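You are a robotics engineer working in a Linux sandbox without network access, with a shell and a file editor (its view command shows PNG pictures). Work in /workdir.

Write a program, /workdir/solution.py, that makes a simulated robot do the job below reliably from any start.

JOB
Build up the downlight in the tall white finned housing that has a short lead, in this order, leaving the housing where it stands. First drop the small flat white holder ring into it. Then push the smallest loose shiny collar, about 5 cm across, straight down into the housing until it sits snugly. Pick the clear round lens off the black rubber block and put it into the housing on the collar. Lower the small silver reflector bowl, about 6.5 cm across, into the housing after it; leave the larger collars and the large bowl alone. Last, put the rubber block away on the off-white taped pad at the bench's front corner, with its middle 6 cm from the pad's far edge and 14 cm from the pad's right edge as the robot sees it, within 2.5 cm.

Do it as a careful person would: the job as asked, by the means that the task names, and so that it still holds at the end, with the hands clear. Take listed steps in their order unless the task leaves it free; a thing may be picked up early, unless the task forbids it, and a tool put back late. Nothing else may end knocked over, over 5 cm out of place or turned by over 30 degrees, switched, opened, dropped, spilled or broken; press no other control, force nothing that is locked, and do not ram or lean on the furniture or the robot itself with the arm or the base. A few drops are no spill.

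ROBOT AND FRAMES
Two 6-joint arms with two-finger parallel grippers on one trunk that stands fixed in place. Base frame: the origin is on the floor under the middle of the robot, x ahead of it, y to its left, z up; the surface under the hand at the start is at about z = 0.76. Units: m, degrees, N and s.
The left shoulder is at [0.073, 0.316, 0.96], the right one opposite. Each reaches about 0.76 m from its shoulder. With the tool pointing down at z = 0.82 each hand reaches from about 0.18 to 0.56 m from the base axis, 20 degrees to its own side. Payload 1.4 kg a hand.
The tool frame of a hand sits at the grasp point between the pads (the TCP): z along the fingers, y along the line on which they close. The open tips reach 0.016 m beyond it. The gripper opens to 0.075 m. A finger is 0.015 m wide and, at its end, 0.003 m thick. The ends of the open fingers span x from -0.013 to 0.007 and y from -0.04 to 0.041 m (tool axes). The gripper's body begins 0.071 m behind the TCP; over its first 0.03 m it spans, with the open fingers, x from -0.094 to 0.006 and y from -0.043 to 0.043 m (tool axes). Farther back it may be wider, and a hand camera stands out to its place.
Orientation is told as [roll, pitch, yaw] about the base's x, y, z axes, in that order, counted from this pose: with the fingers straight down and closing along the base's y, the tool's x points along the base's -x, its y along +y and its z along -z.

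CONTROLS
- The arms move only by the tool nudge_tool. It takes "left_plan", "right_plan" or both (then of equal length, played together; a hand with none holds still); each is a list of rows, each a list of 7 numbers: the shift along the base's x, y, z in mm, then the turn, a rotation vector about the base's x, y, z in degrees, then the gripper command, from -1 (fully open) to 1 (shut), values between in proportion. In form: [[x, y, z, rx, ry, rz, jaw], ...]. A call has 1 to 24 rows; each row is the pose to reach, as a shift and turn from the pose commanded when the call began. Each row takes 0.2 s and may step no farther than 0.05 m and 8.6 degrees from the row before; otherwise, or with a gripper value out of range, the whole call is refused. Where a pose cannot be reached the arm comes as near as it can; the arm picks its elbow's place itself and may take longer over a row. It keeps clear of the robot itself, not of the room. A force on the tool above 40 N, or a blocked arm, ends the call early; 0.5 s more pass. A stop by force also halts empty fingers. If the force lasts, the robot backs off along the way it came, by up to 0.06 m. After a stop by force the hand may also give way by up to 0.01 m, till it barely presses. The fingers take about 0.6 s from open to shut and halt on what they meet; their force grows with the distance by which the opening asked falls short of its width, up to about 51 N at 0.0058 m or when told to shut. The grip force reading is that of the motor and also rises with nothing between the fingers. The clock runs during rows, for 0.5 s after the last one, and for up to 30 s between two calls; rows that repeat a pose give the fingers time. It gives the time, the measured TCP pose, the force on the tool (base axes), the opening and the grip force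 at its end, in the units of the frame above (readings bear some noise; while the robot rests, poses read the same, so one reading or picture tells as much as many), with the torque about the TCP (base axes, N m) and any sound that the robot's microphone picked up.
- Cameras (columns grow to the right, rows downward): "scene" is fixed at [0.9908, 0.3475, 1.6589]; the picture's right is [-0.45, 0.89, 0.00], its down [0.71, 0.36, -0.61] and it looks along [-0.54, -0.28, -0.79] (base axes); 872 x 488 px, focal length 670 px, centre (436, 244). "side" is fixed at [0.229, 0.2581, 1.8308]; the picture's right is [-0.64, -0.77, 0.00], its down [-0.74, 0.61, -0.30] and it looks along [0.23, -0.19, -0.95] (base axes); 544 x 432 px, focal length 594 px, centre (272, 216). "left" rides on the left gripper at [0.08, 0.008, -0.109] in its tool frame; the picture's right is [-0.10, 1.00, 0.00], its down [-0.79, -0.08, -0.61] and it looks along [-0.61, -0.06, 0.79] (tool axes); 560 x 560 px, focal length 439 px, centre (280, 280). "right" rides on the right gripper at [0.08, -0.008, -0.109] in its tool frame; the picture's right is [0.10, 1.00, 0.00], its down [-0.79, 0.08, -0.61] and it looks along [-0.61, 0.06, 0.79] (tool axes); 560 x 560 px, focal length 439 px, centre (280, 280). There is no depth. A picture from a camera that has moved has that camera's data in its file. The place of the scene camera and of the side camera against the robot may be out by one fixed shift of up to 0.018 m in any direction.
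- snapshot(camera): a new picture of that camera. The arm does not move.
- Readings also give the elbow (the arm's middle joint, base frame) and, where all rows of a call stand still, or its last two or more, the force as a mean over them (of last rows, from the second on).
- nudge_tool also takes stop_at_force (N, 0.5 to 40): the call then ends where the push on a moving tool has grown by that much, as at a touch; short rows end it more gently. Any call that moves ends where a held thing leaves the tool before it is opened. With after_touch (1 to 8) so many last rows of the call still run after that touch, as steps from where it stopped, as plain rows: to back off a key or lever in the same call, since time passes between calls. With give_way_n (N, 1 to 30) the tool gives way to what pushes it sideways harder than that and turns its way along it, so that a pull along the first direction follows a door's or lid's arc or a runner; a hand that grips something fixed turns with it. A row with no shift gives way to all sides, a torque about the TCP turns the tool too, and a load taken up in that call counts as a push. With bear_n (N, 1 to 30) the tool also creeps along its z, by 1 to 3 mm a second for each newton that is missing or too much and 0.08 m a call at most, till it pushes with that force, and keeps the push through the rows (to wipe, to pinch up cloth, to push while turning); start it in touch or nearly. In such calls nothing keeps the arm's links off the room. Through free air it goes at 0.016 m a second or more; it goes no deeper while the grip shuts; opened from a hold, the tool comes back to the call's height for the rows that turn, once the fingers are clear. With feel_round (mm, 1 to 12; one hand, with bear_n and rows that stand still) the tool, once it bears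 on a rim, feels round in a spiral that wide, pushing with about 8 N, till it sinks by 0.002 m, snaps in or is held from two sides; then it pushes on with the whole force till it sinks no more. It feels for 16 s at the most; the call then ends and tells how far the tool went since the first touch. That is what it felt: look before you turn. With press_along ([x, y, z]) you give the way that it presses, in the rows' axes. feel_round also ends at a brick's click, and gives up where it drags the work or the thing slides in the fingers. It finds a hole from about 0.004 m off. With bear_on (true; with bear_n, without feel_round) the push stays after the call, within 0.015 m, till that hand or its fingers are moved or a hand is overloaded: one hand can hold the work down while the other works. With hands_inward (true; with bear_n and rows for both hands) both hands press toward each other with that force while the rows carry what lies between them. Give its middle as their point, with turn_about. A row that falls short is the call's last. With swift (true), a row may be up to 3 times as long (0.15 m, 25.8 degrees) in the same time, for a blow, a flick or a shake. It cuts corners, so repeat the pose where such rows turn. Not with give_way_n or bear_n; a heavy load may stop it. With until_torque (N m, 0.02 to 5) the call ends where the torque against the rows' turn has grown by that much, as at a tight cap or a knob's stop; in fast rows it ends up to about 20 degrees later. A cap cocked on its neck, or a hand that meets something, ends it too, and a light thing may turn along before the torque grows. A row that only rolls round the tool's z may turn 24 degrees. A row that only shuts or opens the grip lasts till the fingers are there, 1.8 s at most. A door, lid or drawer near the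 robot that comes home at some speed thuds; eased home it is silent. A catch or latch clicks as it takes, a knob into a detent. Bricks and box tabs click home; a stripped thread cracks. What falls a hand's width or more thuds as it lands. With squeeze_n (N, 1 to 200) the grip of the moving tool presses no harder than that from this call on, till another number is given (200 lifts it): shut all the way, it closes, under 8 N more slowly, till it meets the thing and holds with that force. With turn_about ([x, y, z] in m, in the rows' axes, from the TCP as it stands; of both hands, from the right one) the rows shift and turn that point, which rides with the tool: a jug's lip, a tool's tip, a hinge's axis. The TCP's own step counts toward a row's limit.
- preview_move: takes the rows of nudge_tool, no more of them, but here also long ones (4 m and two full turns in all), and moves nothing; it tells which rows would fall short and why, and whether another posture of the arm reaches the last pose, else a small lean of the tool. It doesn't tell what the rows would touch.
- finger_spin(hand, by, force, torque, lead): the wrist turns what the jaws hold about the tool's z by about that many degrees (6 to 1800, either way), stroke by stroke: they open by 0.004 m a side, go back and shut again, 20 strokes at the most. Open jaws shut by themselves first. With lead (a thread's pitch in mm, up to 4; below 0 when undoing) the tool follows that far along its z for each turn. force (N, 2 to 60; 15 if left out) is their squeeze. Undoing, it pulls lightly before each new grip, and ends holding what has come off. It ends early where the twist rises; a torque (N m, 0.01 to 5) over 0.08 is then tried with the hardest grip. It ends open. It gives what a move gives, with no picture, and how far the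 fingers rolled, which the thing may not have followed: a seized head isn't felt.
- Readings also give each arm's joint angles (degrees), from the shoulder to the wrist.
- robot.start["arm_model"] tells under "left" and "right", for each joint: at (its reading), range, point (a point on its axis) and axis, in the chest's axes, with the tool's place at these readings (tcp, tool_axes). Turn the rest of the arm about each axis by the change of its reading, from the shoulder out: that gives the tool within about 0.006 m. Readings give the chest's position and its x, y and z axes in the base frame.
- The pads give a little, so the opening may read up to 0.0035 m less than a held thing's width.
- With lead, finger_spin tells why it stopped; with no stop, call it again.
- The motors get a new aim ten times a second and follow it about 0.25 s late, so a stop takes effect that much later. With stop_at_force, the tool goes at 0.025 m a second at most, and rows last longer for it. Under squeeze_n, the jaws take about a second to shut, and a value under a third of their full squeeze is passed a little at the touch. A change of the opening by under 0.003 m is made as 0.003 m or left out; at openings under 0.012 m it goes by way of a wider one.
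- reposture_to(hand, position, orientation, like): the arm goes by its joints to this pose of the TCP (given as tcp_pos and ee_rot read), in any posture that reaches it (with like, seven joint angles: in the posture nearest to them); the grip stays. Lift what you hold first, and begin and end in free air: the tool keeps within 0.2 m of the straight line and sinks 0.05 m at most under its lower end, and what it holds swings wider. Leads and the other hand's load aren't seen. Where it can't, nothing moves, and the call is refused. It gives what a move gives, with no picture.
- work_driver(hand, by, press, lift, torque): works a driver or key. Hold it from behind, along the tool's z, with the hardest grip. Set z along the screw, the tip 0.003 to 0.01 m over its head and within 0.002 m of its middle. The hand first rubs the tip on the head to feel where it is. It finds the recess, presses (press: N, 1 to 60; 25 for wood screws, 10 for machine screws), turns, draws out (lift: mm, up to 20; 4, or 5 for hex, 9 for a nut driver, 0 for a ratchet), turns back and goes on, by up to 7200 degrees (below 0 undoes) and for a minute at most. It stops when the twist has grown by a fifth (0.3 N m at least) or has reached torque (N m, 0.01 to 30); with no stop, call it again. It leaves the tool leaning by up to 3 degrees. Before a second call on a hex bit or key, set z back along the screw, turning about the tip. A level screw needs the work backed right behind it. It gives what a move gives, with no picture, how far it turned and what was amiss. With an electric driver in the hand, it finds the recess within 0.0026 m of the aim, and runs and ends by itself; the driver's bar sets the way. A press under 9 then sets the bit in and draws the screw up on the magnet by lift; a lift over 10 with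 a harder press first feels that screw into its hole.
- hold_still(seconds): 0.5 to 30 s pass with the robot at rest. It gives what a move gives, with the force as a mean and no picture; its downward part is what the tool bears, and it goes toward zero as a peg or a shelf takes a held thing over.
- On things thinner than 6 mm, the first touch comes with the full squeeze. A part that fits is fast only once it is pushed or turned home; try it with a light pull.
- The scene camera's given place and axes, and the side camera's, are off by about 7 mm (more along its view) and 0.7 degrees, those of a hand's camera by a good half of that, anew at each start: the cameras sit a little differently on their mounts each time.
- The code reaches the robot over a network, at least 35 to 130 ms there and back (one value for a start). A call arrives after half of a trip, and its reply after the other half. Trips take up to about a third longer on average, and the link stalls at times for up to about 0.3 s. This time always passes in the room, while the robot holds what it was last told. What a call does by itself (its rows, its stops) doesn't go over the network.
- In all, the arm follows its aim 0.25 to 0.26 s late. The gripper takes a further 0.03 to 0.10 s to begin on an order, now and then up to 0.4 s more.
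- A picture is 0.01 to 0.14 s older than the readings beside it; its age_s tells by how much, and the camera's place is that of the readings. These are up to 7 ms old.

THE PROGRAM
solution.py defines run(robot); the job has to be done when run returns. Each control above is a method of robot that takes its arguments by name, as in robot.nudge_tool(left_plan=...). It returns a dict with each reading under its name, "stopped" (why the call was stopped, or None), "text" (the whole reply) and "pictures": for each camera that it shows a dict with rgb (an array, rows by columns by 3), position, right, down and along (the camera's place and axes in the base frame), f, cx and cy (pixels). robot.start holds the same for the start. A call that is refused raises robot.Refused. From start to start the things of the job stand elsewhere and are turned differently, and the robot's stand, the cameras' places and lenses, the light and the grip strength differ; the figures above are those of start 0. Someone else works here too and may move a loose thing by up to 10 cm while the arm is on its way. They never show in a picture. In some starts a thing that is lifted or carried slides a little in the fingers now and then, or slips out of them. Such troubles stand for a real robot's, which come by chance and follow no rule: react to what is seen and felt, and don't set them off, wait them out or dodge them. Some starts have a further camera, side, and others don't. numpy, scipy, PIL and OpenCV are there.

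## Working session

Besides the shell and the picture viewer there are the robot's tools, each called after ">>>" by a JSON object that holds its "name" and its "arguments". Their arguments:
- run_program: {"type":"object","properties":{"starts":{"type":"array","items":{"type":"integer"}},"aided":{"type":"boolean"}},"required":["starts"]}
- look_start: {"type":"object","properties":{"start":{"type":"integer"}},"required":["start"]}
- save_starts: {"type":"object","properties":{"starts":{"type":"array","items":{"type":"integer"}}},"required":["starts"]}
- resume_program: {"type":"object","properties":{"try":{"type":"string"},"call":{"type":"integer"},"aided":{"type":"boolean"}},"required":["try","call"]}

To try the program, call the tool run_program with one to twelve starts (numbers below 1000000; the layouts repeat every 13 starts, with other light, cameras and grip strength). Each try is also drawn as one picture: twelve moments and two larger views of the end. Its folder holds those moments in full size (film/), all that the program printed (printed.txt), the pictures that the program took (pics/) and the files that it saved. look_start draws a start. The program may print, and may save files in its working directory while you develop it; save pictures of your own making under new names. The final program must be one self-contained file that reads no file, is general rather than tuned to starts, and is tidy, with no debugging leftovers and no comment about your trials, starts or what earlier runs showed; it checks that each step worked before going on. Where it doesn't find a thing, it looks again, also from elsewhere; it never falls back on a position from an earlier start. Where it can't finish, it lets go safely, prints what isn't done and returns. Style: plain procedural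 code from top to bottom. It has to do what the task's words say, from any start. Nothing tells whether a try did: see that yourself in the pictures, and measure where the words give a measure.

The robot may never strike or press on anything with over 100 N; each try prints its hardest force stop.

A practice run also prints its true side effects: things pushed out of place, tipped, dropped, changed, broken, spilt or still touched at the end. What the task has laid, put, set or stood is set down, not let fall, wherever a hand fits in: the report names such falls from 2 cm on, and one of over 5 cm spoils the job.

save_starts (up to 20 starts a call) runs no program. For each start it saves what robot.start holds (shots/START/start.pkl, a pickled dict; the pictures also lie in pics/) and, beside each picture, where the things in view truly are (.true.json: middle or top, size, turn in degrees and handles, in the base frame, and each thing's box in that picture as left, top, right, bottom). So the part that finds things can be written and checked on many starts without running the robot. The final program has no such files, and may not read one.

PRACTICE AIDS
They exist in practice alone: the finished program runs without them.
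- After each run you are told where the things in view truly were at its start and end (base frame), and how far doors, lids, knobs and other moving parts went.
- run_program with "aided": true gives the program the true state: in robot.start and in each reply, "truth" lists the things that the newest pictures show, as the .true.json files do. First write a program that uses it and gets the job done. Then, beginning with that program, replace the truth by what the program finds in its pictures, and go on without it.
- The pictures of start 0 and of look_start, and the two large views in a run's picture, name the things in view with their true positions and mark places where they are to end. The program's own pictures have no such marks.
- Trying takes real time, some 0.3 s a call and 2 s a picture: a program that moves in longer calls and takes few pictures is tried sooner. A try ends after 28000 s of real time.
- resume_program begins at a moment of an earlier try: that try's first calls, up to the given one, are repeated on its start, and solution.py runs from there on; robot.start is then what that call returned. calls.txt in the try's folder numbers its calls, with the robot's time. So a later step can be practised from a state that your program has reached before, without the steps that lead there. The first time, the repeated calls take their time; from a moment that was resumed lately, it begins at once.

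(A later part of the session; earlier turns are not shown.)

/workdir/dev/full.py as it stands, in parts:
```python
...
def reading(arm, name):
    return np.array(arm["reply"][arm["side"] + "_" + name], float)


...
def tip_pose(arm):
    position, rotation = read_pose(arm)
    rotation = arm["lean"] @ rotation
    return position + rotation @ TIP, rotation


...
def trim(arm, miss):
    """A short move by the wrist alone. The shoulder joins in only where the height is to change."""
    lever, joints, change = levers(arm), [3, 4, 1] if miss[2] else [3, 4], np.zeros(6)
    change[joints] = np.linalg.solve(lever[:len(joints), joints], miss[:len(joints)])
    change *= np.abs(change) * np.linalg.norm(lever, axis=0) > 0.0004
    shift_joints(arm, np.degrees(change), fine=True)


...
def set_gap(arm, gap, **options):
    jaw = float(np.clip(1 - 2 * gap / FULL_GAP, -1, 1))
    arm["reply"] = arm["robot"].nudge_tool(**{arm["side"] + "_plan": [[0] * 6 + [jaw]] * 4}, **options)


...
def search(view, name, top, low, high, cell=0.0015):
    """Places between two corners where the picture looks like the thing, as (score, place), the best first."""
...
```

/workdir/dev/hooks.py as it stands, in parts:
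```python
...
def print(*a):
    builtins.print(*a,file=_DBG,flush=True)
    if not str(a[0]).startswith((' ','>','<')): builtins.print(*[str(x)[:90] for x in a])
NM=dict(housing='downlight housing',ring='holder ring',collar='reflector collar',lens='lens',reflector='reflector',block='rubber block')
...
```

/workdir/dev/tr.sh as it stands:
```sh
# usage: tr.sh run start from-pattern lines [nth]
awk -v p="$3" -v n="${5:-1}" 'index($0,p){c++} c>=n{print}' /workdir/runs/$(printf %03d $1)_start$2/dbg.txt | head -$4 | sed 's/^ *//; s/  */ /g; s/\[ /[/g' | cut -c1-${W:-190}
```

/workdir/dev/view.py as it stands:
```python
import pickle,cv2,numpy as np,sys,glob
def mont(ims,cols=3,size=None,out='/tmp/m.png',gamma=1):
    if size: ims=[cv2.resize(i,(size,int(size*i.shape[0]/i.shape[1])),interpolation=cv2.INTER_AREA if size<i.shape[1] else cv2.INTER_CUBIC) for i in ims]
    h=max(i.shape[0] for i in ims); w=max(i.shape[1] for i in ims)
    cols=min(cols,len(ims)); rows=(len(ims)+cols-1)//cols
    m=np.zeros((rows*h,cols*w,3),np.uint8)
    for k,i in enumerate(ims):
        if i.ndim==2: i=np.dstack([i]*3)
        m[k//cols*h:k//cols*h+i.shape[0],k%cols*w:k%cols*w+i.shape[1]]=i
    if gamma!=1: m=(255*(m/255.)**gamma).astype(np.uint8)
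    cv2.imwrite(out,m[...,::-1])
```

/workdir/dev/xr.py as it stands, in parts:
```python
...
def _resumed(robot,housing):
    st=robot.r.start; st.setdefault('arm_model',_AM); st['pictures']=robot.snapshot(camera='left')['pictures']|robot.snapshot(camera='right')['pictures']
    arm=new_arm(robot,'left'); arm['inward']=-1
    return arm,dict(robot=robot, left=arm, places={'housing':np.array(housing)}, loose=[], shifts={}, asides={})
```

```bash
cd /workdir; W=170 sh dev/tr.sh 35 17 "> take ['lens'" 50; echo ------; W=170 sh dev/tr.sh 35 20 "> take ['lens'" 48
```

```text
> take ['lens', 27] t=111.0 call=129
[44] take block [388.5 144.9 785.1] d [0.6 0.9 -0.6] tilt [0.1 -0. ] yaw 2 q 0.90 err [-1.5 4.9 1.1]
. 131 gap>58.0 tip [364.9 142. 911.6] F [0.7 -0.8 0.4] gap 57.8/0 H [626 158 794] t0 col-H [4 -4] bot 776 t0
. 132 move<travel tip [388.2 144. 874.4] F [7.4 -2.3 1.1] gap 57.8/0 H [626 158 794] t0 col-H [4 -4] bot 776 t0
. 133 move<travel tip [386.9 144.8 822.9] F [1.5 -0.8 3.1] gap 57.8/0 H [626 158 794] t0 col-H [4 -4] bot 776 t0
[45] confirm lens [389.9 137.1 787.3] d [2. -6.8 -1.4] tilt [0.1 -0.9] q 0.73 err [-0.1 -2.9 0.3]
. 135 move<take tip [386.7 138.8 796.1] F [-0.1 0.3 2.7] gap 57.8/0 H [626 158 794] t0 col-H [4 -4] bot 776 t0
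. 136 trim<settle tip [388.6 137.1 797.1] F [-0.7 1.4 -2.1] gap 57.8/0 H [626 158 794] t0 col-H [4 -4] bot 776 t0
[46] confirm lens [388.8 136. 787.7] d [-0.3 -1. 0.4] tilt [-0.2 -0.1] q 0.70 err [-1.2 -4. 0.7]
. 138 move<take tip [388.3 136. 783.8] F [1.2 0.9 2.3] gap 57.8/0 H [626 158 794] t0 col-H [4 -4] bot 776 t0
. 139 gap>0.0 tip [386.6 134.9 781.8] F [-2.1 2.6 0.8] gap 43.5/15 H [626 158 794] t0 col-H [4 -4] bot 776 t0
. 140 move<take tip [387.5 134.7 802.1] F [-0.1 0.5 -2.6] gap 43.8/18 H [626 158 794] t0 len-H [-236 -19] bot 804 t0
[47] see_load lens [389.7 134.7 807.5] d [0. -1.2 -0.5] tilt [-0.1 -0.2] q 0.73 err [-0.3 -4.3 0.5]
> put_in ['lens'] t=121.5 call=141
> line_up [0.0025] t=121.5 call=141
. 142 move<rise tip [388.9 133.7 878. ] F [0.3 0.4 -1.9] gap 43.5/13 H [626 158 794] t0 len-H [-234 -21] bot 879 t1
. 143 travel<line_up tip [467.3 142.4 875.8] F [-6.5 2.6 -1.1] gap 43.5/13 H [626 158 794] t0 len-H [-156 -14] bot 878 t1
. 144 travel<line_up tip [543.6 153.1 875.4] F [-9.1 2.4 -3.2] gap 43.5/12 H [626 158 794] t0 len-H [-79 -4] bot 877 t1
. 145 move<travel tip [621.9 161.1 874. ] F [-11.1 2.3 -1.6] gap 43.5/13 H [626 158 794] t0 len-H [0 4] bot 876 t1
. 146 move<travel tip [621.5 161. 840.1] F [11.7 -3.4 0.3] gap 43.5/13 H [626 158 794] t0 len-H [-1 4] bot 840 t0
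[48] see_load lens [623.5 160.4 845.5] d [0. 0. 0.] tilt [0.1 -0.1] q 0.73 err [-1.5 -1.6 2.5]
[49] confirm housing [624.5 155.9 829.3] d [-0. -4.6 2.3] tilt [0.2 1. ] q 0.96 err [-1.5 -2.1 2.3]
. 148 move<line_up tip [624.5 157.3 832.6] F [-1.6 0.3 0.6] gap 43.5/13 H [626 158 794] t0 len-H [2 3] bot 834 t0
[50] see_load lens [626.5 156.6 838. ] d [0. 0. 0.] tilt [0.1 -0.5] q 0.62 err [-1.5 -4.4 1. ]
[51] confirm housing [623.9 154.1 828.5] d [-1.1 -1.7 -0.9] tilt [0.1 0.1] q 0.92 err [-2.1 -3.9 1.5]
. 150 trim<line_up tip [620. 154.2 825.7] F [2.6 0. 1.6] gap 43.5/13 H [626 158 794] t0 len-H [-2 0] bot 826 t1
[52] see_load lens [622.1 153.6 831.2] d [0. 0. 0.] tilt [-0.9 0.6] q 0.77 err [-1.9 -4.4 2.2]
[53] confirm housing [623.7 153.8 828.8] d [-0.1 -0.2 0.3] tilt [-0.1 0.1] q 0.90 err [-2.3 -4.2 1.8]
. 152 trim<line_up tip [621.6 154.6 833.2] F [14.1 -3.4 -0.3] gap 43.5/13 H [626 158 794] t0 len-H [-1 0] bot 833 t1
[54] see_load lens [623.6 153.6 841.3] d [-0.1 -0.4 2.7] tilt [-2. -1.2] q 0.65 err [-2.4 -3.4 3.3]
[55] confirm housing [624.4 154.4 830.4] d [0.6 0.5 1.6] tilt [0. -0.2] q 0.92 err [-1.6 -3.6 3.4]
. 154 trim<line_up tip [623.6 154. 832.4] F [-7.2 2.4 0.8] gap 43.5/13 H [626 158 794] t0 len-H [2 -1] bot 834 t1
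[56] see_load lens [625.6 153.2 838. ] d [0. 0.2 -2.5] tilt [-1.7 -1.4] q 0.65 err [-2.4 -4.8 2. ]
[57] confirm housing [623.7 153.9 828.4] d [-0.7 -0.5 -2. ] tilt [0.1 0.1] q 0.90 err [-2.3 -4.1 1.4]
. 156 trim<line_up tip [620.1 155.9 824.1] F [7.3 -1.8 0.6] gap 43.5/13 H [626 158 794] t0 len-H [-2 0] bot 824 t2
[58] see_load lens [622.2 155.1 829.7] d [0. 0. 0.] tilt [-1.4 -0.5] q 0.44 err [-1.8 -2.9 2.7]
[59] confirm housing [624. 154.3 828.6] d [0.3 0.5 0.2] tilt [0. 0.] q 0.86 err [-2. -3.7 1.6]
. 158 trim<line_up tip [621.7 155.5 827.5] F [8.2 -1.8 -1.3] gap 43.5/13 H [626 158 794] t0 len-H [-1 0] bot 827 t1
[60] see_load lens [623.8 154.6 833.1] d [0. 0. 0.] tilt [-1.6 -0.8] q 0.62 err [-1.2 -3.4 3.1]
[61] confirm housing [624.2 154.5 829.8] d [0.2 0.2 1.3] tilt [-0.1 -0.1] q 0.88 err [-1.8 -3.5 2.8]
. 160 trim<line_up tip [621.3 155.9 829.9] F [10.7 -2.8 -0.8] gap 43.5/12 H [626 158 794] t0 len-H [-1 1] bot 830 t1
[62] see_load lens [623.3 155.1 835.4] d [0. 0. 0.] tilt [-1.4 -0.9] q 0.64 err [-1.7 -3.9 2.4]
[63] confirm housing [624.4 154.7 829.7] d [0.2 0.1 -0.1] tilt [-0. -0.] q 0.93 err [-1.6 -3.3 2.7]
> sink_loose [] t=133.9 call=161
. 162 move<sink_loose tip [621.8 155.6 811.8] F [8. -1.1 1. ] gap 43.5/13 H [626 158 794] t0 len-H [-1 1] bot 813 t1
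[64] confirm housing [622.6 154.8 828.5] d [-1.8 0.1 -1.3] tilt [-0.4 -0.9] q 0.72 err [-3.4 -3.2 1.5]
. 164 trim<sink_loose tip [620.6 152.9 806.9] F [-2.7 1.4 1.3] gap 43.5/12 H [626 158 794] t0 len-H [-1 -2] bot 808 t1
[65] confirm housing [622.5 154.8 828.4] d [-0.1 0. 0. ] tilt [0. -0.] q 0.78 err [-3.5 -3.2 1.4]
. 166 trim<sink_loose tip [621.9 155.1 808.1] F [6.3 -1.9 -0.7] gap 43.5/13 H [626 158 794] t0 len-H [0 0] bot 809 t1
[66] confirm housing [622.6 154.4 829.6] d [0.1 -0.4 1.2] tilt [-0. -0.2] q 0.72 err [-3.4 -3.6 2.6]
------
> take ['lens', 31] t=93.0 call=112
[46] take block [385.9 81.2 785.4] d [-0.5 -1.7 0.2] tilt [-0.1 0.3] yaw -3 q 0.96 err [-4.1 -8.8 1.4]
. 114 gap>58.0 tip [361. 99.1 936.6] F [3.3 -2.8 0. ] gap 57.8/0 H [597 33 794] t0 col-H [1 -2] bot 776 t0
. 115 move<travel tip [387.5 82.6 875.8] F [6. -3.5 0.5] gap 57.8/0 H [597 33 794] t0 col-H [1 -2] bot 776 t0
. 116 move<travel tip [386.2 82.9 823.3] F [-0.3 -1.9 3.4] gap 57.8/0 H [597 33 794] t0 col-H [1 -2] bot 776 t0
[47] confirm lens [385.9 82.5 791.4] d [-0.4 -0.4 3.2] tilt [-0.2 0.5] q 0.81 err [-4.1 -7.5 4.4]
. 118 move<take tip [384.4 83.2 801.4] F [-1.5 0.6 2.1] gap 57.8/0 H [597 33 794] t0 col-H [1 -2] bot 776 t0
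. 119 trim<settle tip [386.8 82.6 802. ] F [-2. 1.5 2.6] gap 57.8/0 H [597 33 794] t0 col-H [1 -2] bot 776 t0
[48] confirm lens [387.5 83.7 791.6] d [1.1 1.1 0.1] tilt [0. 0.] q 0.85 err [-2.5 -6.3 4.6]
. 121 move<take tip [386.8 83.3 787.1] F [2.2 -1.4 2.6] gap 57.8/0 H [597 33 794] t0 col-H [1 -2] bot 776 t0
. 122 gap>0.0 tip [386.4 83.7 786.1] F [-3.4 1.6 0.8] gap 43.5/13 H [597 33 794] t0 col-H [1 -2] bot 776 t0
. 123 move<take tip [385.2 84.6 804.9] F [0.1 0.7 -4.1] gap 43.5/14 H [597 33 794] t0 len-H [-209 59] bot 802 t1
[49] see_load lens [386.3 84.6 810.3] d [0. 0.1 -0. ] tilt [0.5 -0.3] q 0.79 err [-1.7 -7.4 5.3]
> put_in ['lens'] t=103.6 call=124
> line_up [0.0025] t=103.6 call=124
. 125 move<rise tip [385.6 83.3 876.9] F [-1.2 3. -1.6] gap 43.5/13 H [597 33 794] t0 len-H [-208 58] bot 874 t0
. 126 travel<line_up tip [453.9 64.2 875. ] F [-7.5 4.7 -0.1] gap 43.5/13 H [597 33 794] t0 len-H [-142 35] bot 872 t0
. 127 travel<line_up tip [524.1 43.7 875.5] F [-8.9 4.7 -1.2] gap 43.5/13 H [597 33 794] t0 len-H [-72 14] bot 872 t0
. 128 move<travel tip [591.4 25. 867.7] F [-13.7 6.7 -2.6] gap 43.5/13 H [597 33 794] t0 len-H [-7 -5] bot 861 t2
. 129 move<travel tip [591.2 25. 836.2] F [9.9 -6.7 -0.5] gap 43.5/14 H [597 33 794] t0 len-H [-6 -5] bot 831 t2
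[50] see_load lens [592.3 24.6 842.7] d [0. 0. 1.] tilt [0.9 0.1] q 0.74 err [1.3 -3.4 7.7]
[51] confirm housing [597.7 29.7 835.8] d [3.2 5.7 8.8] tilt [0.1 -0.6] q 0.89 err [0.7 -3.3 8.8]
. 131 trim<line_up tip [596.1 31.4 837.8] F [-3.8 1.8 -2.7] gap 43.5/14 H [597 33 794] t0 len-H [-1 0] bot 832 t2
[52] see_load lens [597. 30.7 843.3] d [-0.1 -0.2 -1. ] tilt [2. -0.5] q 0.74 err [1. -2.3 8.3]
[53] confirm housing [597.1 30.6 835. ] d [-0.4 1. -0.7] tilt [0.2 0.2] q 0.91 err [0.1 -2.4 8. ]
> sink_loose [] t=110.0 call=132
. 133 move<sink_loose tip [596.7 31. 823.4] F [5.8 -3.8 1.3] gap 43.5/13 H [597 33 794] t0 len-H [0 1] bot 819 t2
[54] confirm housing [596.7 30.1 834.1] d [-0.4 -0.4 -0.9] tilt [-0. 0.] q 0.81 err [-0.3 -2.9 7.1]
. 135 trim<sink_loose tip [595.9 29.3 814.7] F [-1.9 0.4 1. ] gap 43.5/14 H [597 33 794] t0 len-H [0 0] bot 811 t2
[55] confirm housing [596.2 28.9 833.6] d [-0.6 -1.2 -0.5] tilt [-0.1 0. ] q 0.73 err [-0.8 -4.1 6.6]
. 137 trim<sink_loose tip [597.7 28.3 815.9] F [10.7 -5.6 -1.4] gap 43.5/14 H [597 33 794] t0 len-H [1 -1] bot 810 t1
[56] confirm housing [597.1 29.9 835.2] d [0.9 1. 1.5] tilt [-0.1 -0.1] q 0.74 err [0.1 -3.1 8.2]
. 139 trim<sink_loose tip [597.5 28. 816.6] F [5.7 -3.6 -2.1] gap 43.5/13 H [597 33 794] t0 len-H [1 -2] bot 811 t1
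[57] confirm housing [596.9 29.4 835.2] d [-0.2 -0.5 0.1] tilt [0. -0.1] q 0.77 err [-0.1 -3.6 8.2]
. 141 trim<sink_loose tip [597.5 28. 816.7] F [5.5 -3.5 -1. ] gap 43.5/14 H [597 33 794] t0 len-H [1 -1] bot 811 t1
[58] confirm housing [596.9 29.5 835.3] d [-0. 0.1 0.1] tilt [-0. 0.] q 0.76 err [-0.1 -3.5 8.3]
. 143 trim<sink_loose tip [597.5 28.1 816.7] F [5.4 -3.5 -0.6] gap 43.5/14 H [597 33 794] t0 len-H [1 -1] bot 811 t1
[59] confirm housing [596.8 29.5 835.3] d [-0.1 0. -0. ] tilt [0. 0.] q 0.76 err [-0.2 -3.5 8.3]
. 145 trim<sink_loose tip [597.6 28.1 816.8] F [5.5 -3.5 -1.8] gap 43.5/13 H [597 33 794] t0 len-H [1 -1] bot 811 t1
[60] confirm housing [596.8 29.4 835.3] d [0. -0. 0.] tilt [0. -0.] q 0.77 err [-0.2 -3.6 8.3]
. 147 trim<sink_loose tip [597.6 28. 816.8] F [6.5 -3.7 -1.1] gap 43.5/13 H [597 33 794] t0 len-H [1 -1] bot 811 t1
[61] confirm housing [596.8 29.4 835.2] d [0. -0. -0.1] tilt [0. -0.] q 0.76 err [-0.2 -3.6 8.2]
. 149 trim<sink_loose tip [597.6 28. 816.9] F [5.3 -2.4 -0.5] gap 43.5/14 H [597 33 794] t0 len-H [1 -1] bot 812 t1
[62] confirm housing [596.8 29.3 835.3] d [0. -0.1 0. ] tilt [0. -0.] q 0.77 err [-0.2 -3.7 8.3]
. 151 trim<sink_loose tip [597.7 28. 816.9] F [5.9 -3.3 -0.3] gap 43.5/14 H [597 33 794] t0 len-H [1 -1] bot 812 t1
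> line_up [0.0025] t=119.6 call=151
. 152 move<rise tip [597.4 28.1 871.6] F [-12. 5.8 -2.4] gap 43.5/13 H [597 33 794] t0 len-H [1 -1] bot 867 t1
. 153 move<travel tip [595.1 29.3 870.8] F [2.8 -2.3 -1. ] gap 43.5/13 H [597 33 794] t0 len-H [-2 -1] bot 866 t1
```

```bash
cd /workdir; grep -n -A9 -B8 "release lens" runs/035_start17/dbg.txt | sed 's/^[0-9]*[-:] *//; s/  */ /g; s/\[ /[/g' | cut -c1-170 | head -24; echo; grep -n -A9 -B10 "release lens" runs/035_start20/dbg.txt | sed 's/^[0-9]*[-:] *//; s/  */ /g; s/\[ /[/g' | cut -c1-170 | head -24; grep -A5 "release lens" runs/03[15]*/dbg.txt | grep "gap>" | sed 's/  */ /g; s/\[ /[/g' | cut -c1-150
```

```text
. 164 trim<sink_loose tip [620.6 152.9 806.9] F [-2.7 1.4 1.3] gap 43.5/12 H [626 158 794] t0 len-H [-1 -2] bot 808 t1
[65] confirm housing [622.5 154.8 828.4] d [-0.1 0. 0. ] tilt [0. -0.] q 0.78 err [-3.5 -3.2 1.4]
. 166 trim<sink_loose tip [621.9 155.1 808.1] F [6.3 -1.9 -0.7] gap 43.5/13 H [626 158 794] t0 len-H [0 0] bot 809 t1
[66] confirm housing [622.6 154.4 829.6] d [0.1 -0.4 1.2] tilt [-0. -0.2] q 0.72 err [-3.4 -3.6 2.6]
. 168 trim<sink_loose tip [622.4 152.3 811.1] F [-4.5 1.2 -1.7] gap 43.5/13 H [626 158 794] t0 len-H [1 -3] bot 812 t1
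[67] confirm housing [622.5 155. 829.2] d [-0.1 0.6 -0.4] tilt [-0.1 0.1] q 0.69 err [-3.5 -3. 2.2]
. 170 trim<sink_loose tip [623.4 154.5 811.4] F [-2.2 1.3 -2. ] gap 43.5/13 H [626 158 794] t0 len-H [1 -1] bot 812 t1
[68] confirm housing [622.7 155.1 829.3] d [0.2 0.2 0.1] tilt [0.1 -0. ] q 0.68 err [-3.3 -2.9 2.3]
release lens top [625.5 153.6 817. ] off [2.1 -0.9 5.6]
TRUE [('lens', [0.627, 0.157, 0.814], 1, [0.812, 0.816]), ('housing', [0.626, 0.158, 0.794], 0, [0.76, 0.828])]
. 172 gap>47.5 tip [623.7 154.8 811.8] F [3.8 -0.8 -0.5] gap 47.7/0 H [626 158 794] t0 len-H [-15 0] bot 778 t38
TRUE [('lens', [0.611, 0.158, 0.796], 38, [0.778, 0.815]), ('housing', [0.626, 0.158, 0.794], 0, [0.76, 0.828])]
. 173 move<rise tip [623.7 154.2 841. ] F [-10.4 2.4 -0.8] gap 47.7/0 H [626 158 794] t0 len-H [-15 0] bot 778 t38
> look_inside ['lens'] t=141.5 call=173
. 174 move<rise tip [624.7 154.6 875.5] F [-9.3 1.5 -1. ] gap 47.7/0 H [626 158 794] t0 len-H [-15 0] bot 778 t38
. 175 move<travel tip [655.3 167.7 920.9] F [-5.6 0.8 -2.4] gap 47.7/0 H [626 158 794] t0 len-H [-15 0] bot 778 t38
[69] look_inside housing [626.3 155.7 831.1] d [3.6 0.6 1.8] tilt [0.4 1.5] q 0.92 err [0.3 -2.3 4.1]
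[70] look_inside lens [627. 148.8 814.4] d [1.3 -7.1 4.3] tilt [0.6 -0.1] q 0.37 err [16. -9.2 33.4]

[63] see_load lens [597.2 29. 855. ] d [0. 0. 0.] tilt [0.1 -0.6] q 0.81 err [1.2 -3. 7. ]
[64] confirm housing [597. 30.6 835.2] d [0.2 1.2 -0.1] tilt [0.1 0.1] q 0.95 err [0. -2.4 8.2]
. 156 move<line_up tip [597.1 32.9 835.7] F [-8.3 3.7 -0.3] gap 43.5/14 H [597 33 794] t0 len-H [0 3] bot 832 t1
[65] see_load lens [598. 32.3 841.3] d [0. 0. 0.] tilt [0.7 -0.7] q 0.77 err [1. -3.7 6.3]
[66] confirm housing [596.8 30.3 833.9] d [-0.3 -0.2 -1.3] tilt [0. -0.] q 0.89 err [-0.2 -2.7 6.9]
> sink_loose [] t=123.3 call=157
. 158 move<sink_loose tip [596.5 32.9 816.9] F [-6.6 2.9 1.4] gap 43.5/13 H [597 33 794] t0 len-H [0 3] bot 813 t1
[67] confirm housing [594.9 30.8 833.8] d [-1.9 0.5 -0.1] tilt [-0.6 -0.9] q 0.71 err [-2.1 -2.2 6.8]
. 160 trim<sink_loose tip [595.4 29. 816.1] F [3.5 -2.3 1.9] gap 43.5/13 H [597 33 794] t0 len-H [-1 -1] bot 812 t0
[68] confirm housing [595.2 30.5 833.8] d [0.3 -0.3 0.1] tilt [-0.1 -0.1] q 0.73 err [-1.8 -2.5 6.8]
release lens top [596.4 28.4 821.7] off [1. -0.6 5.5]
TRUE [('lens', [0.596, 0.032, 0.814], 0, [0.812, 0.816]), ('housing', [0.597, 0.033, 0.794], 0, [0.76, 0.828])]
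. 162 gap>47.5 tip [595.7 28.9 816. ] F [0.7 0. 0.9] gap 47.7/0 H [597 33 794] t0 len-H [-16 -1] bot 778 t38
TRUE [('lens', [0.581, 0.032, 0.798], 38, [0.778, 0.818]), ('housing', [0.597, 0.033, 0.794], 0, [0.76, 0.828])]
. 163 move<rise tip [595.2 29.6 849.2] F [-4.6 1.7 -2.9] gap 47.7/0 H [597 33 794] t0 len-H [-16 -1] bot 778 t38
> look_inside ['lens'] t=127.7 call=163
. 164 move<rise tip [598. 27.6 881.3] F [-10.2 4.7 -0.4] gap 47.7/0 H [597 33 794] t0 len-H [-16 -1] bot 778 t38
. 165 travel<look_at tip [615.3 31.9 908.8] F [-0.8 -0.5 -0.3] gap 47.7/0 H [597 33 794] t0 len-H [-16 -1] bot 778 t38
. 166 move<travel tip [626.3 37.3 934.3] F [14.9 -5.2 3.5] gap 47.7/0 H [597 33 794] t0 len-H [-16 -1] bot 778 t38
[69] look_inside housing [580.3 36.1 820.5] d [-15. 5.6 -13.4] tilt [1.2 3.2] q 0.98 err [-16.7 3.1 -6.5]
runs/031_start13/dbg.txt- . 156 gap>47.5 tip [653.4 204.2 813.4] F [7.7 -1.4 -0.5] gap 47.6/0 H [655 204 794] t0 len-H [-2 1] bot 804 t4
runs/031_start14/dbg.txt- . 206 gap>47.5 tip [541.9 88.3 808.2] F [-4.6 2.7 -0.6] gap 47.6/0 H [547 88 794] t0 len-H [-2 0] bot 804 t4
runs/031_start19/dbg.txt- . 149 gap>47.5 tip [591.5 0.9 825.5] F [6.9 -3. -0.6] gap 47.7/0 H [593 11 794] t0 len-H [0 -2] bot 804 t0
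runs/031_start21/dbg.txt- . 132 gap>47.5 tip [571. 57. 817.5] F [3.7 -2.1 -1.1] gap 47.7/0 H [572 58 794] t0 len-H [-2 2] bot 804 t0
runs/031_start23/dbg.txt- . 132 gap>47.5 tip [513.1 51.5 808.1] F [-3.6 1.5 0.9] gap 47.5/0 H [516 50 794] t0 len-H [-2 1] bot 804 t0
runs/031_start25/dbg.txt- . 201 gap>47.5 tip [572.8 149.2 806.2] F [-3.6 0.8 1.2] gap 47.6/0 H [575 148 794] t0 len-H [-2 0] bot 804 t0
runs/035_start15/dbg.txt- . 126 gap>47.5 tip [488.3 63.7 813.2] F [0.3 -0.5 0.8] gap 47.5/0 H [489 65 794] t0 len-H [0 2] bot 804 t0
runs/035_start17/dbg.txt- . 172 gap>47.5 tip [623.7 154.8 811.8] F [3.8 -0.8 -0.5] gap 47.7/0 H [626 158 794] t0 len-H [-15 0] bot 778 t38
runs/035_start18/dbg.txt- . 161 gap>47.5 tip [593.6 128. 811.8] F [3.7 -2.2 -2.6] gap 47.5/0 H [598 131 794] t0 len-H [-3 -2] bot 804 t0
runs/035_start20/dbg.txt- . 162 gap>47.5 tip [595.7 28.9 816. ] F [0.7 0. 0.9] gap 47.7/0 H [597 33 794] t0 len-H [-16 -1] bot 778 t38
runs/035_start22/dbg.txt- . 227 gap>47.5 tip [615.9 200.6 815. ] F [8.4 -1.3 -0.6] gap 47.5/0 H [620 203 794] t0 len-H [-4 0] bot 804 t0
runs/035_start24/dbg.txt- . 165 gap>47.5 tip [541.3 139.3 816.8] F [-2.5 1.2 1.6] gap 47.5/0 H [543 145 794] t0 len-H [-1 2] bot 804 t0
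runs/035_start26/dbg.txt- . 137 gap>47.5 tip [652.1 206.4 817.2] F [-1.9 0.2 -1. ] gap 47.6/0 H [654 205 794] t0 len-H [-2 2] bot 804 t0
```

```bash
cd /workdir; cat > dev/t15.py <<'E'
import glob,re,sys
part=sys.argv[1]
for f in sorted(glob.glob('/workdir/runs/*/dbg.txt')):
    L=open(f).read().split('\n'); col=''
    for i,l in enumerate(L):
        m=re.search(r'col-H \[(.*?)\] bot (\d+) t(\d+)',l)
        if m: col=' '.join(m.group(1).split())+' t'+m.group(3)
        if l.startswith('  release '+part):
            T=[eval(x[6:]) for x in L[i:i+8] if x.startswith('  TRUE')]
            if len(T)<2 or len(T[0])<2 or len(T[1])<2: continue
            h=T[0][1][1]
            if abs(T[0][0][1][0]-h[0])>.05: continue
            s=' > '.join('(%d,%d z%d t%s)'%(round((t[0][1][0]-h[0])*1e3),round((t[0][1][1]-h[1])*1e3),t[0][3][0]*1e3,t[0][2]) for t in T[:2])
            print(f.split('/')[-2],'H',h[:2],'col',col,'off',' '.join(l.split('off')[-1].split()),s)
E
python3 dev/t15.py lens; cat dev/xr.py; cat dev/x9.py | head -30
```

```text
020_start6 H [0.587, 0.014] col  off [ 4.1 -2.6 2.2] (-5,2 z810 t1) > (-4,1 z804 t1)
021_start0 H [0.659, 0.204] col -5 2 t4 off [ 3.2 -0.9 5.7] (-2,1 z812 t1) > (-3,1 z804 t4)
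021_start6 H [0.596, 0.01] col 1 0 t4 off [ 1.1 -0.1 6.3] (0,0 z815 t0) > (0,0 z804 t4)
025_start6 H [0.593, 0.012] col -4 3 t0 off [ 2.8 -1.3 2.4] (-4,2 z809 t1) > (-4,4 z804 t0)
026_start2 H [0.489, 0.065] col -1 3 t0 off [ 0.8 -1. 6.8] (0,0 z812 t1) > (1,1 z804 t0)
026_start3 H [0.467, 0.103] col 1 3 t0 off [-0. 0.2 5.7] (-1,1 z812 t1) > (-1,1 z804 t0)
026_start4 H [0.626, 0.158] col -1 2 t0 off [0.6 0.4 6.8] (-1,0 z813 t1) > (-1,0 z804 t0)
026_start5 H [0.598, 0.131] col 3 1 t0 off [ 0.6 -0.5 5.5] (-2,0 z809 t2) > (-2,0 z804 t0)
026_start7 H [0.597, 0.033] col 0 0 t0 off [ 0.6 -0.1 5.4] (0,0 z810 t2) > (0,0 z804 t0)
028_start10 H [0.516, 0.05] col -2 2 t0 off [ 0.1 -0.5 5.6] (0,0 z812 t1) > (-1,1 z804 t0)
028_start3 H [0.467, 0.103] col 3 -1 t0 off [0.7 0.5 7.5] (-1,0 z813 t1) > (-2,0 z804 t0)
028_start6 H [0.593, 0.011] col -2 1 t0 off [ 0.1 -0.5 4.4] (0,0 z811 t2) > (-1,0 z804 t0)
028_start8 H [0.572, 0.058] col -1 1 t0 off [ 0.5 -0.3 6. ] (1,0 z808 t0) > (1,-1 z804 t0)
028_start9 H [0.62, 0.203] col -1 -2 t5 off [ 0.7 -0.5 5.3] (0,1 z808 t1) > (0,1 z804 t4)
031_start13 H [0.655, 0.204] col 3 2 t4 off [ 0.4 -0.1 4.1] (-2,1 z809 t1) > (-2,1 z804 t4)
031_start14 H [0.547, 0.088] col 3 1 t4 off [ 1.3 -0.6 4.3] (-2,0 z810 t1) > (-2,0 z804 t4)
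031_start19 H [0.593, 0.011] col 1 2 t0 off [ 0.7 -0.3 6.1] (0,-2 z818 t0) > (0,-2 z804 t0)
031_start21 H [0.572, 0.058] col 2 0 t0 off [ 0.8 -1.3 6.1] (-2,1 z811 t2) > (-2,2 z804 t0)
031_start23 H [0.516, 0.05] col 0 0 t0 off [ 1.5 -0.3 5.5] (-2,1 z809 t1) > (-2,1 z804 t0)
031_start25 H [0.575, 0.148] col -1 0 t0 off [ 0.5 -0.7 4.6] (-1,0 z807 t1) > (-2,0 z804 t0)
035_start15 H [0.489, 0.065] col 1 1 t0 off [ 0.3 -0.1 5.6] (0,2 z809 t2) > (0,2 z804 t0)
035_start17 H [0.626, 0.158] col 4 -4 t0 off [ 2.1 -0.9 5.6] (1,-1 z812 t1) > (-15,0 z778 t38)
035_start18 H [0.598, 0.131] col 0 -1 t0 off [ 1.9 -0.3 4.5] (-2,-1 z809 t2) > (-3,-2 z804 t0)
035_start20 H [0.597, 0.033] col 1 -2 t0 off [ 1. -0.6 5.5] (-1,-1 z812 t0) > (-16,-1 z778 t38)
035_start22 H [0.62, 0.203] col -3 0 t0 off [ 2.1 -0.4 5.8] (-4,0 z811 t1) > (-4,0 z804 t0)
035_start24 H [0.543, 0.145] col 1 2 t0 off [1. 0. 4.3] (-1,2 z806 t1) > (-1,2 z804 t0)
035_start26 H [0.655, 0.204] col -1 1 t0 off [1.4 0.2 5.4] (-2,2 z810 t1) > (-3,3 z804 t0)

_AM={'left': {'at': [-38.9, 4.63, 0.0, 90.97, 84.01, 90.65, -38.81], 'range': [[-148.0, 173.0], [-88.0, 118.0], [0.0, 0.0], [2.0, 175.0], [-88.0, 88.0], [2.0, 178.0], [-118.0, 118.0]], 'point': [[0.06, 0.3, -0.0409], [0.0756, 0.3125, 0.0], [0.0756, 0.3125, 0.0], [0.0922, 0.3259, 0.2631], [0.2865, 0.4827, 0.2989], [0.3176, 0.5079, 0.2252], [0.2868, 0.4835, 0.1896]], 'axis': [[0.0, 0.0, -1.0], [-0.628, 0.7782, 0.0], [0.0, 0.0, 0.0], [-0.628, 0.7782, 0.0], [-0.628, 0.7782, 0.0], [0.7782, 0.628, 0.0068], [0.0018, -0.0131, 0.9999]], 'slides': [False, False, False, False, False, False, False], 'tcp': [0.2426, 0.4852, 0.0587], 'tool_axes': [[-1.0, -0.0017, 0.0018], [-0.0017, 0.9999, 0.0131], [-0.0018, 0.0131, -0.9999]]}, 'right': {'at': [39.89, 8.59, 0.0, 86.34, 84.86, 89.7, 39.71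], 'range': [[-148.0, 173.0], [-88.0, 118.0], [0.0, 0.0], [2.0, 175.0], [-88.0, 88.0], [2.0, 178.0], [-118.0, 118.0]], 'point': [[0.06, -0.3, -0.0409], [0.0753, -0.2872, 0.0], [0.0753, -0.2872, 0.0], [0.1056, -0.2619, 0.261], [0.2968, -0.102, 0.2997], [0.3274, -0.0765, 0.2259], [0.2971, -0.1016, 0.1905]], 'axis': [[0.0, 0.0, 1.0], [-0.6413, 0.7673, 0.0], [0.0, 0.0, 0.0], [-0.6413, 0.7673, 0.0], [-0.6413, 0.7673, 0.0], [-0.7673, -0.6413, -0.0037], [-0.0006, 0.0064, -1.0]], 'slides': [False, False, False, False, False, False, False], 'tcp': [0.253, -0.1009, 0.0595], 'tool_axes': [[-1.0, -0.0031, 0.0005], [-0.0031, 1.0, 0.0064], [-0.0006, 0.0064, -1.0]]}}

def _resumed(robot,housing):
    st=robot.r.start; st.setdefault('arm_model',_AM); st['pictures']=robot.snapshot(camera='left')['pictures']|robot.snapshot(camera='right')['pictures']
    arm=new_arm(robot,'left'); arm['inward']=-1
    return arm,dict(robot=robot, left=arm, places={'housing':np.array(housing)}, loose=[], shifts={}, asides={})

def _run(robot):
    arm,site=_resumed(robot,[.516,.05,.827]); _R['part']='collar'; P=builtins.print
    def st():
        t=_R['T'][NM['collar']]; return 'F %s col %s t%s yaw %s H %s'%(reading(arm,'wrist_force'),t['centre'],t['tilt'],t['yaw'],_R['T'][NM['housing']]['centre'][:2])
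    rise(arm); set_gap(arm,.06); look_at(arm,site['places']['housing']); see_rim(arm,site,bench_view(arm),.035)
    def drag(y):
        reach_in(arm,site,np.zeros(3),.024); push_down(arm,4); t0=tip_pose(arm)[0]; c0=_R['T'][NM['collar']]['centre'][1]; n=0
        for n in range(14):
            trim(arm,np.array([0,y,0]))
            if abs(tip_pose(arm)[0][1]-t0[1])>.0045: break
        P('drag',n+1,(tip_pose(arm)[0]-t0)*1e3,st()); relax(arm); rise(arm,.845)
    drag(.003); drag(-.003)
    reach_in(arm,site,np.zeros(3),.024)
    for f in (5,11,17,23): push_down(arm,f)
    P('pushed',st()); relax(arm)
    arm['reply']=robot.nudge_tool(left_plan=[[0,0,0,0,0,0,1]]*12,bear_n=30,press_along=[0,0,-1]); P('bear',st(),arm['reply']['stopped'],[l[:100] for l in arm['reply']['text'].split('\n') if not l.startswith(('left','right','chest','time','truth'))][:4])
    relax(arm); rise(arm,.845)
    drag(.003); drag(-.003)
```

```bash
cd /workdir; sed -n '158,166p' runs/035_start20/calls.txt | cut -c1-200; sed -n '168,174p' runs/035_start17/calls.txt | cut -c1-200; python3 dev/lg.py "35.20:65,68,69 35.17:62,68,69" "dict(half=120,K=2,cols=3,dots=False)"
```

```text
158 124.3 s reposture_to
159 124.4 s snapshot
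160 125.3 s reposture_to
161 125.4 s snapshot
162 126.8 s nudge_tool
163 127.7 s reposture_to
164 128.6 s reposture_to
165 129.7 s reposture_to
166 130.8 s reposture_to
168 137.9 s reposture_to
169 138.0 s snapshot
170 138.8 s reposture_to
171 138.9 s snapshot
172 140.6 s nudge_tool
173 141.5 s reposture_to
174 142.5 s reposture_to
```

View /tmp/m.png

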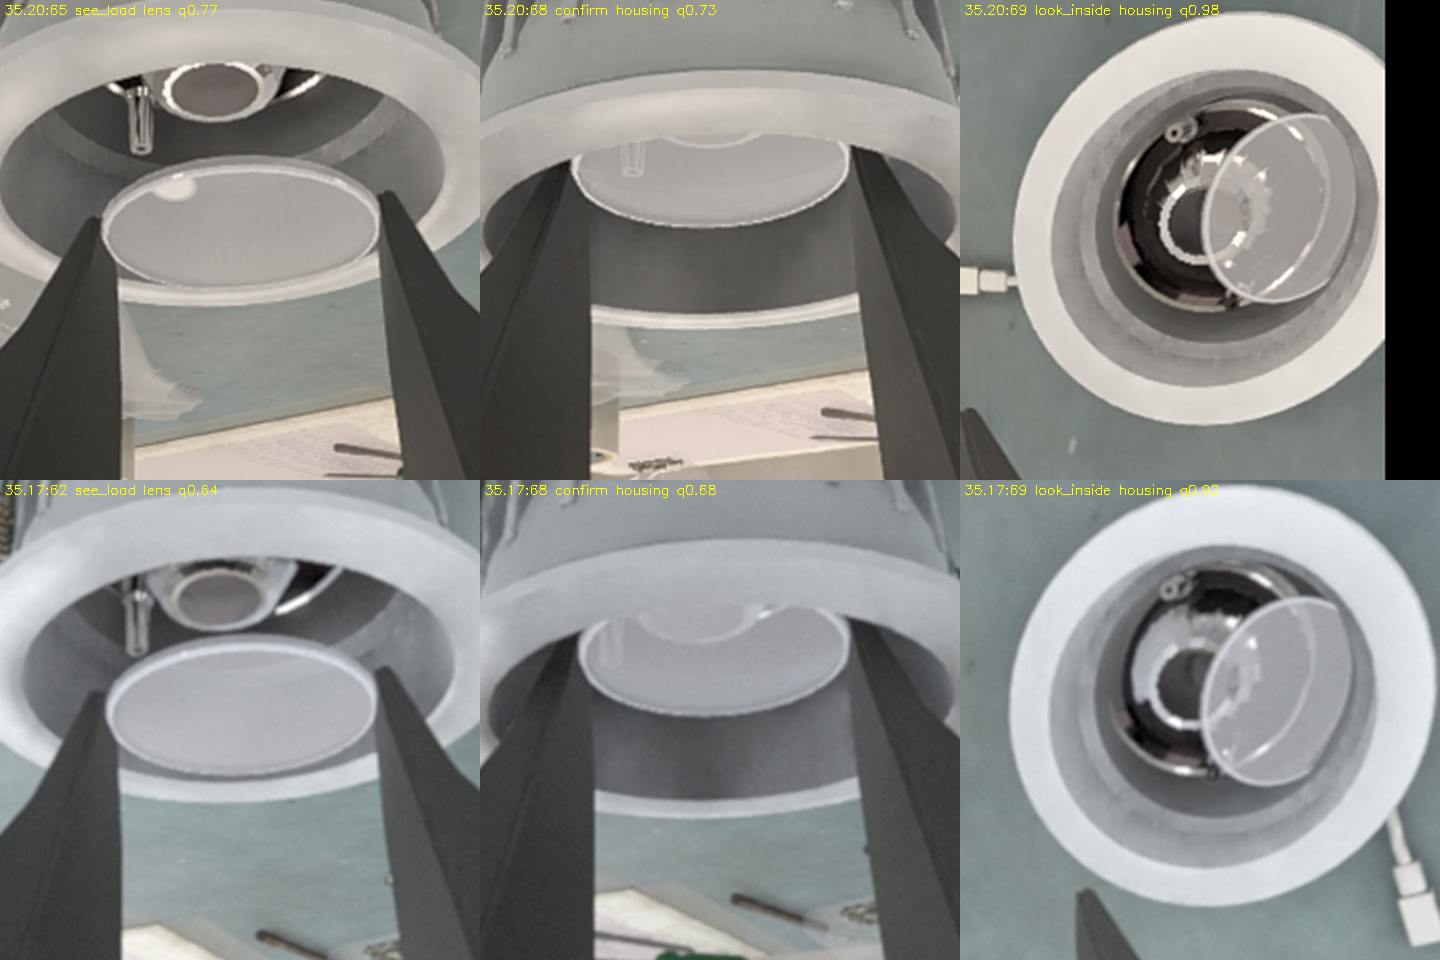

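```bash
cd /workdir; cat > dev/x10.py <<'E'

def _run(robot):
    arm,site=_resumed(robot,[.597,.033,.827]); _R['part']='lens'; P=builtins.print
    def st(tag):
        t=_R['T'].get(NM['lens']); P(tag,tip_pose(arm)[0]*1e3,'gap %.1f'%(reading(arm,'finger_gap')*1e3),'F',reading(arm,'wrist_force'),t and (t['centre'],t['tilt'],t['foot_top_z']),_R['T'][NM['housing']]['centre'][:2])
    arm['reply']=robot.hold_still(seconds=.5); st('start')
    MODE
E
sed 's/MODE/set_gap(arm,.0475); st("same")/' dev/x10.py > /tmp/x.py; sh dev/mk.sh dev/xr.py /tmp/x.py; cat dev/mk.sh
```

```text
cd /workdir; cat dev/p1.py dev/p2.py dev/p3.py dev/p4.py > dev/full.py; cat dev/full.py dev/hooks.py "$@" > solution.py; python3 -m py_compile solution.py
```

>>> {"name": "resume_program", "arguments": {"try": "035_start20", "call": 161, "aided": true}}

```text
start 20: the program ran to its end; ended at 128 s after 4 calls; force stops 0; side effects: none; picture: runs/036_start20/film.png
truly, at the start (base frame, m): holder ring middle [0.6, 0.202, 0.762], turned -92.0 degrees; downlight housing middle [0.597, 0.033, 0.794], turned 115.0 degrees; reflector collar middle [0.41, -0.01, 0.774], turned -90.0 degrees; first housing mouth top [0.597, 0.033, 0.775], turned 123.0 degrees; lens middle [0.39, 0.09, 0.785], turned -90.0 degrees; reflector middle [0.43, 0.19, 0.776], turned -90.0 degrees; rubber block middle [0.39, 0.09, 0.772], turned -90.0 degrees; taped work pad top [0.384, -0.232, 0.762], turned -90.0 degrees; right torque collar middle [0.375, -0.355, 0.971], turned to 60.0 degrees (shut 0.0, open 200.0); tissue paper middle [0.36, 0.306, 0.762], its own corners [[0.351, 0.303, 0.764], [0.356, 0.297, 0.76], [0.369, 0.308, 0.76], [0.363, 0.315, 0.76]], 100% lying open; electric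 screwdriver middle [0.376, -0.355, 1.085], turned -60.0 degrees; right driver bit middle [0.374, -0.355, 0.917], turned to -0.0 degrees (shut 0.0, open 360.0); tissue paper middle [0.314, -0.265, 0.762], its own corners [[0.274, -0.246, 0.762], [0.295, -0.305, 0.762], [0.353, -0.283, 0.762], [0.332, -0.225, 0.762]], 100% lying open; right start lever middle [0.388, -0.376, 1.057], turned to -0.0 degrees (shut 0.0, open 4.0); small downlight housing middle [0.541, -0.219, 0.783], turned -90.0 degrees; screw middle [0.578, -0.137, 0.762], turned -64.0 degrees
truly, at the end (base frame, m): holder ring middle [0.597, 0.033, 0.778], turned -87.0 degrees; downlight housing middle [0.597, 0.033, 0.794], turned 115.0 degrees; reflector collar middle [0.599, 0.031, 0.79], turned -71.0 degrees; first housing mouth top [0.597, 0.033, 0.775], turned 123.0 degrees; lens middle [0.582, 0.031, 0.799], turned -112.0 degrees; reflector middle [0.43, 0.19, 0.776], turned -90.0 degrees; rubber block middle [0.39, 0.09, 0.772], turned -90.0 degrees; taped work pad top [0.384, -0.232, 0.762], turned -90.0 degrees; downlight lead middle [0.643, 0.052, 0.764]; lead connector middle [0.682, 0.051, 0.763], turned 85.0 degrees; screw middle [0.614, -0.112, 0.762], turned 106.0 degrees; screw middle [0.59, -0.115, 0.762], turned 104.0 degrees; screw middle [0.607, -0.113, 0.762], turned -78.0 degrees; screw middle [0.598, -0.117, 0.762], turned 100.0 degrees; screw middle [0.598, -0.116, 0.766], turned -80.0 degrees; screw middle [0.608, -0.117, 0.766], turned -58.0 degrees
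truly, parts that move: right torque collar turns from 0 (shut) to 200 (open) degrees: 60 at the start, 60 to 60 on the way, 60 at the end; right driver bit turns from 0 (shut) to 360 (open) degrees: -0 at the start, -0 to -0 on the way, -0 at the end; right start lever turns from 0 (shut) to 4 (open) degrees: -0 at the start, -0 to -0 on the way, -0 at the end
start [596.3  28.9 816.2] gap 43.5 F [-2.6  1.   1.5] ([0.596, 0.032, 0.814], 0, [0.812, 0.816]) [0.597, 0.033]
same [596.7  28.4 816.3] gap 47.7 F [ 0.2 -0.5  1. ] ([0.582, 0.031, 0.799], 38, [0.779, 0.819]) [0.597, 0.033]
calls 4 pics 2 real 4 s cpu 0
```

```bash
cd /workdir; sed 's/MODE/set_gap(arm,.0505,squeeze_n=200); st("wide")/' dev/x10.py > /tmp/x.py; sh dev/mk.sh dev/xr.py /tmp/x.py
```

```text
(no output)
```

>>> {"name": "resume_program", "arguments": {"try": "035_start20", "call": 161, "aided": true}}

```text
start 20: the program ran to its end; ended at 128 s after 4 calls; force stops 0; side effects: none; picture: runs/037_start20/film.png
truly, at the start (base frame, m): holder ring middle [0.6, 0.202, 0.762], turned -92.0 degrees; downlight housing middle [0.597, 0.033, 0.794], turned 115.0 degrees; reflector collar middle [0.41, -0.01, 0.774], turned -90.0 degrees; first housing mouth top [0.597, 0.033, 0.775], turned 123.0 degrees; lens middle [0.39, 0.09, 0.785], turned -90.0 degrees; reflector middle [0.43, 0.19, 0.776], turned -90.0 degrees; rubber block middle [0.39, 0.09, 0.772], turned -90.0 degrees; taped work pad top [0.384, -0.232, 0.762], turned -90.0 degrees; right torque collar middle [0.375, -0.355, 0.971], turned to 60.0 degrees (shut 0.0, open 200.0); tissue paper middle [0.36, 0.306, 0.762], its own corners [[0.351, 0.303, 0.764], [0.356, 0.297, 0.76], [0.369, 0.308, 0.76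], [0.363, 0.315, 0.76]], 100% lying open; electric screwdriver middle [0.376, -0.355, 1.085], turned -60.0 degrees; right driver bit middle [0.374, -0.355, 0.917], turned to -0.0 degrees (shut 0.0, open 360.0); tissue paper middle [0.314, -0.265, 0.762], its own corners [[0.274, -0.246, 0.762], [0.295, -0.305, 0.762], [0.353, -0.283, 0.762], [0.332, -0.225, 0.762]], 100% lying open; right start lever middle [0.388, -0.376, 1.057], turned to -0.0 degrees (shut 0.0, open 4.0); small downlight housing middle [0.541, -0.219, 0.783], turned -90.0 degrees; screw middle [0.578, -0.137, 0.762], turned -64.0 degrees
truly, at the end (base frame, m): downlight housing middle [0.597, 0.033, 0.794], turned 116.0 degrees; reflector collar middle [0.598, 0.031, 0.79], turned -70.0 degrees; first housing mouth top [0.597, 0.033, 0.775], turned 124.0 degrees; lens middle [0.592, 0.032, 0.805], turned -117.0 degrees; reflector middle [0.43, 0.19, 0.776], turned -90.0 degrees; rubber block middle [0.39, 0.09, 0.772], turned -90.0 degrees; taped work pad top [0.384, -0.232, 0.762], turned -90.0 degrees; downlight lead middle [0.643, 0.052, 0.764]; lead connector middle [0.682, 0.051, 0.763], turned 85.0 degrees; screw middle [0.614, -0.112, 0.762], turned 106.0 degrees; screw middle [0.59, -0.115, 0.762], turned 104.0 degrees; screw middle [0.607, -0.113, 0.762], turned -78.0 degrees; screw middle [0.598, -0.117, 0.762], turned 100.0 degrees; screw middle [0.598, -0.116, 0.766], turned -80.0 degrees; screw middle [0.608, -0.117, 0.766], turned -58.0 degrees; screw middle [0.587, -0.12, 0.764], turned -65.0 degrees
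truly, parts that move: right torque collar turns from 0 (shut) to 200 (open) degrees: 60 at the start, 60 to 60 on the way, 60 at the end; right driver bit turns from 0 (shut) to 360 (open) degrees: -0 at the start, -0 to -0 on the way, -0 at the end; right start lever turns from 0 (shut) to 4 (open) degrees: -0 at the start, -0 to -0 on the way, -0 at the end
start [596.2  29.1 816.2] gap 43.5 F [-3.2  0.9  1.2] ([0.596, 0.032, 0.814], 0, [0.812, 0.816]) [0.597, 0.033]
wide [597.   28.9 816.5] gap 50.6 F [ 0.2 -0.9  0.4] ([0.592, 0.032, 0.805], 0, [0.804, 0.807]) [0.597, 0.033]
calls 4 pics 2 real 4 s cpu 0
```

```bash
cd /workdir; cat > /tmp/m.txt <<'E'
    for k in range(3):
        trim(arm,np.array([0,0,-.003])); st('down')
    set_gap(arm,.0475); st("same")
E
sed -e '/MODE/{r /tmp/m.txt' -e 'd}' dev/x10.py > /tmp/x.py; sh dev/mk.sh dev/xr.py /tmp/x.py
```

```text
(no output)
```

>>> {"name": "resume_program", "arguments": {"try": "035_start20", "call": 161, "aided": true}}

```text
start 20: the program ran to its end; ended at 131 s after 7 calls; force stops 0; side effects: none; picture: runs/038_start20/film.png
truly, at the start (base frame, m): holder ring middle [0.6, 0.202, 0.762], turned -92.0 degrees; downlight housing middle [0.597, 0.033, 0.794], turned 115.0 degrees; reflector collar middle [0.41, -0.01, 0.774], turned -90.0 degrees; first housing mouth top [0.597, 0.033, 0.775], turned 123.0 degrees; lens middle [0.39, 0.09, 0.785], turned -90.0 degrees; reflector middle [0.43, 0.19, 0.776], turned -90.0 degrees; rubber block middle [0.39, 0.09, 0.772], turned -90.0 degrees; taped work pad top [0.384, -0.232, 0.762], turned -90.0 degrees; right torque collar middle [0.375, -0.355, 0.971], turned to 60.0 degrees (shut 0.0, open 200.0); tissue paper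 middle [0.36, 0.306, 0.762], its own corners [[0.351, 0.303, 0.764], [0.356, 0.297, 0.76], [0.369, 0.308, 0.76], [0.363, 0.315, 0.76]], 100% lying open; electric screwdriver middle [0.376, -0.355, 1.085], turned -60.0 degrees; right driver bit middle [0.374, -0.355, 0.917], turned to -0.0 degrees (shut 0.0, open 360.0); tissue paper middle [0.314, -0.265, 0.762], its own corners [[0.274, -0.246, 0.762], [0.295, -0.305, 0.762], [0.353, -0.283, 0.762], [0.332, -0.225, 0.762]], 100% lying open; right start lever middle [0.388, -0.376, 1.057], turned to -0.0 degrees (shut 0.0, open 4.0); small downlight housing middle [0.541, -0.219, 0.783], turned -90.0 degrees; screw middle [0.578, -0.137, 0.762], turned -64.0 degrees
truly, at the end (base frame, m): downlight housing middle [0.597, 0.033, 0.794], turned 116.0 degrees; reflector collar middle [0.598, 0.031, 0.79], turned -70.0 degrees; first housing mouth top [0.597, 0.033, 0.775], turned 124.0 degrees; lens middle [0.597, 0.033, 0.805], turned -115.0 degrees; reflector middle [0.43, 0.19, 0.776], turned -90.0 degrees; rubber block middle [0.39, 0.09, 0.772], turned -90.0 degrees; taped work pad top [0.384, -0.232, 0.762], turned -90.0 degrees; downlight lead middle [0.643, 0.052, 0.764]; lead connector middle [0.682, 0.051, 0.763], turned 85.0 degrees; screw middle [0.614, -0.112, 0.762], turned 106.0 degrees; screw middle [0.59, -0.115, 0.762], turned 104.0 degrees; screw middle [0.607, -0.113, 0.762], turned -78.0 degrees; screw middle [0.598, -0.117, 0.762], turned 100.0 degrees; screw middle [0.598, -0.116, 0.766], turned -80.0 degrees; screw middle [0.608, -0.117, 0.766], turned -58.0 degrees; screw middle [0.587, -0.12, 0.764], turned -65.0 degrees
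truly, parts that move: right torque collar turns from 0 (shut) to 200 (open) degrees: 60 at the start, 60 to 60 on the way, 60 at the end; right driver bit turns from 0 (shut) to 360 (open) degrees: -0 at the start, -0 to -0 on the way, -0 at the end; right start lever turns from 0 (shut) to 4 (open) degrees: -0 at the start, -0 to -0 on the way, -0 at the end
start [596.2  29.1 816.2] gap 43.5 F [-3.2  0.9  1.2] ([0.596, 0.032, 0.814], 0, [0.812, 0.816]) [0.597, 0.033]
down [595.7  28.9 811.1] gap 43.5 F [ 1.7 -1.5  0.8] ([0.596, 0.033, 0.809], 1, [0.807, 0.811]) [0.597, 0.033]
down [595.5  28.7 810.7] gap 43.5 F [-2.2  1.8  2. ] ([0.596, 0.033, 0.809], 1, [0.807, 0.81]) [0.597, 0.033]
down [595.7  29.  810.3] gap 43.5 F [-6.4  3.4  0.3] ([0.596, 0.033, 0.809], 1, [0.807, 0.81]) [0.597, 0.033]
same [597.7  28.7 812.5] gap 47.7 F [-5.6  2.8  1. ] ([0.597, 0.033, 0.805], 0, [0.804, 0.807]) [0.597, 0.033]
calls 7 pics 2 real 8 s cpu 0
```

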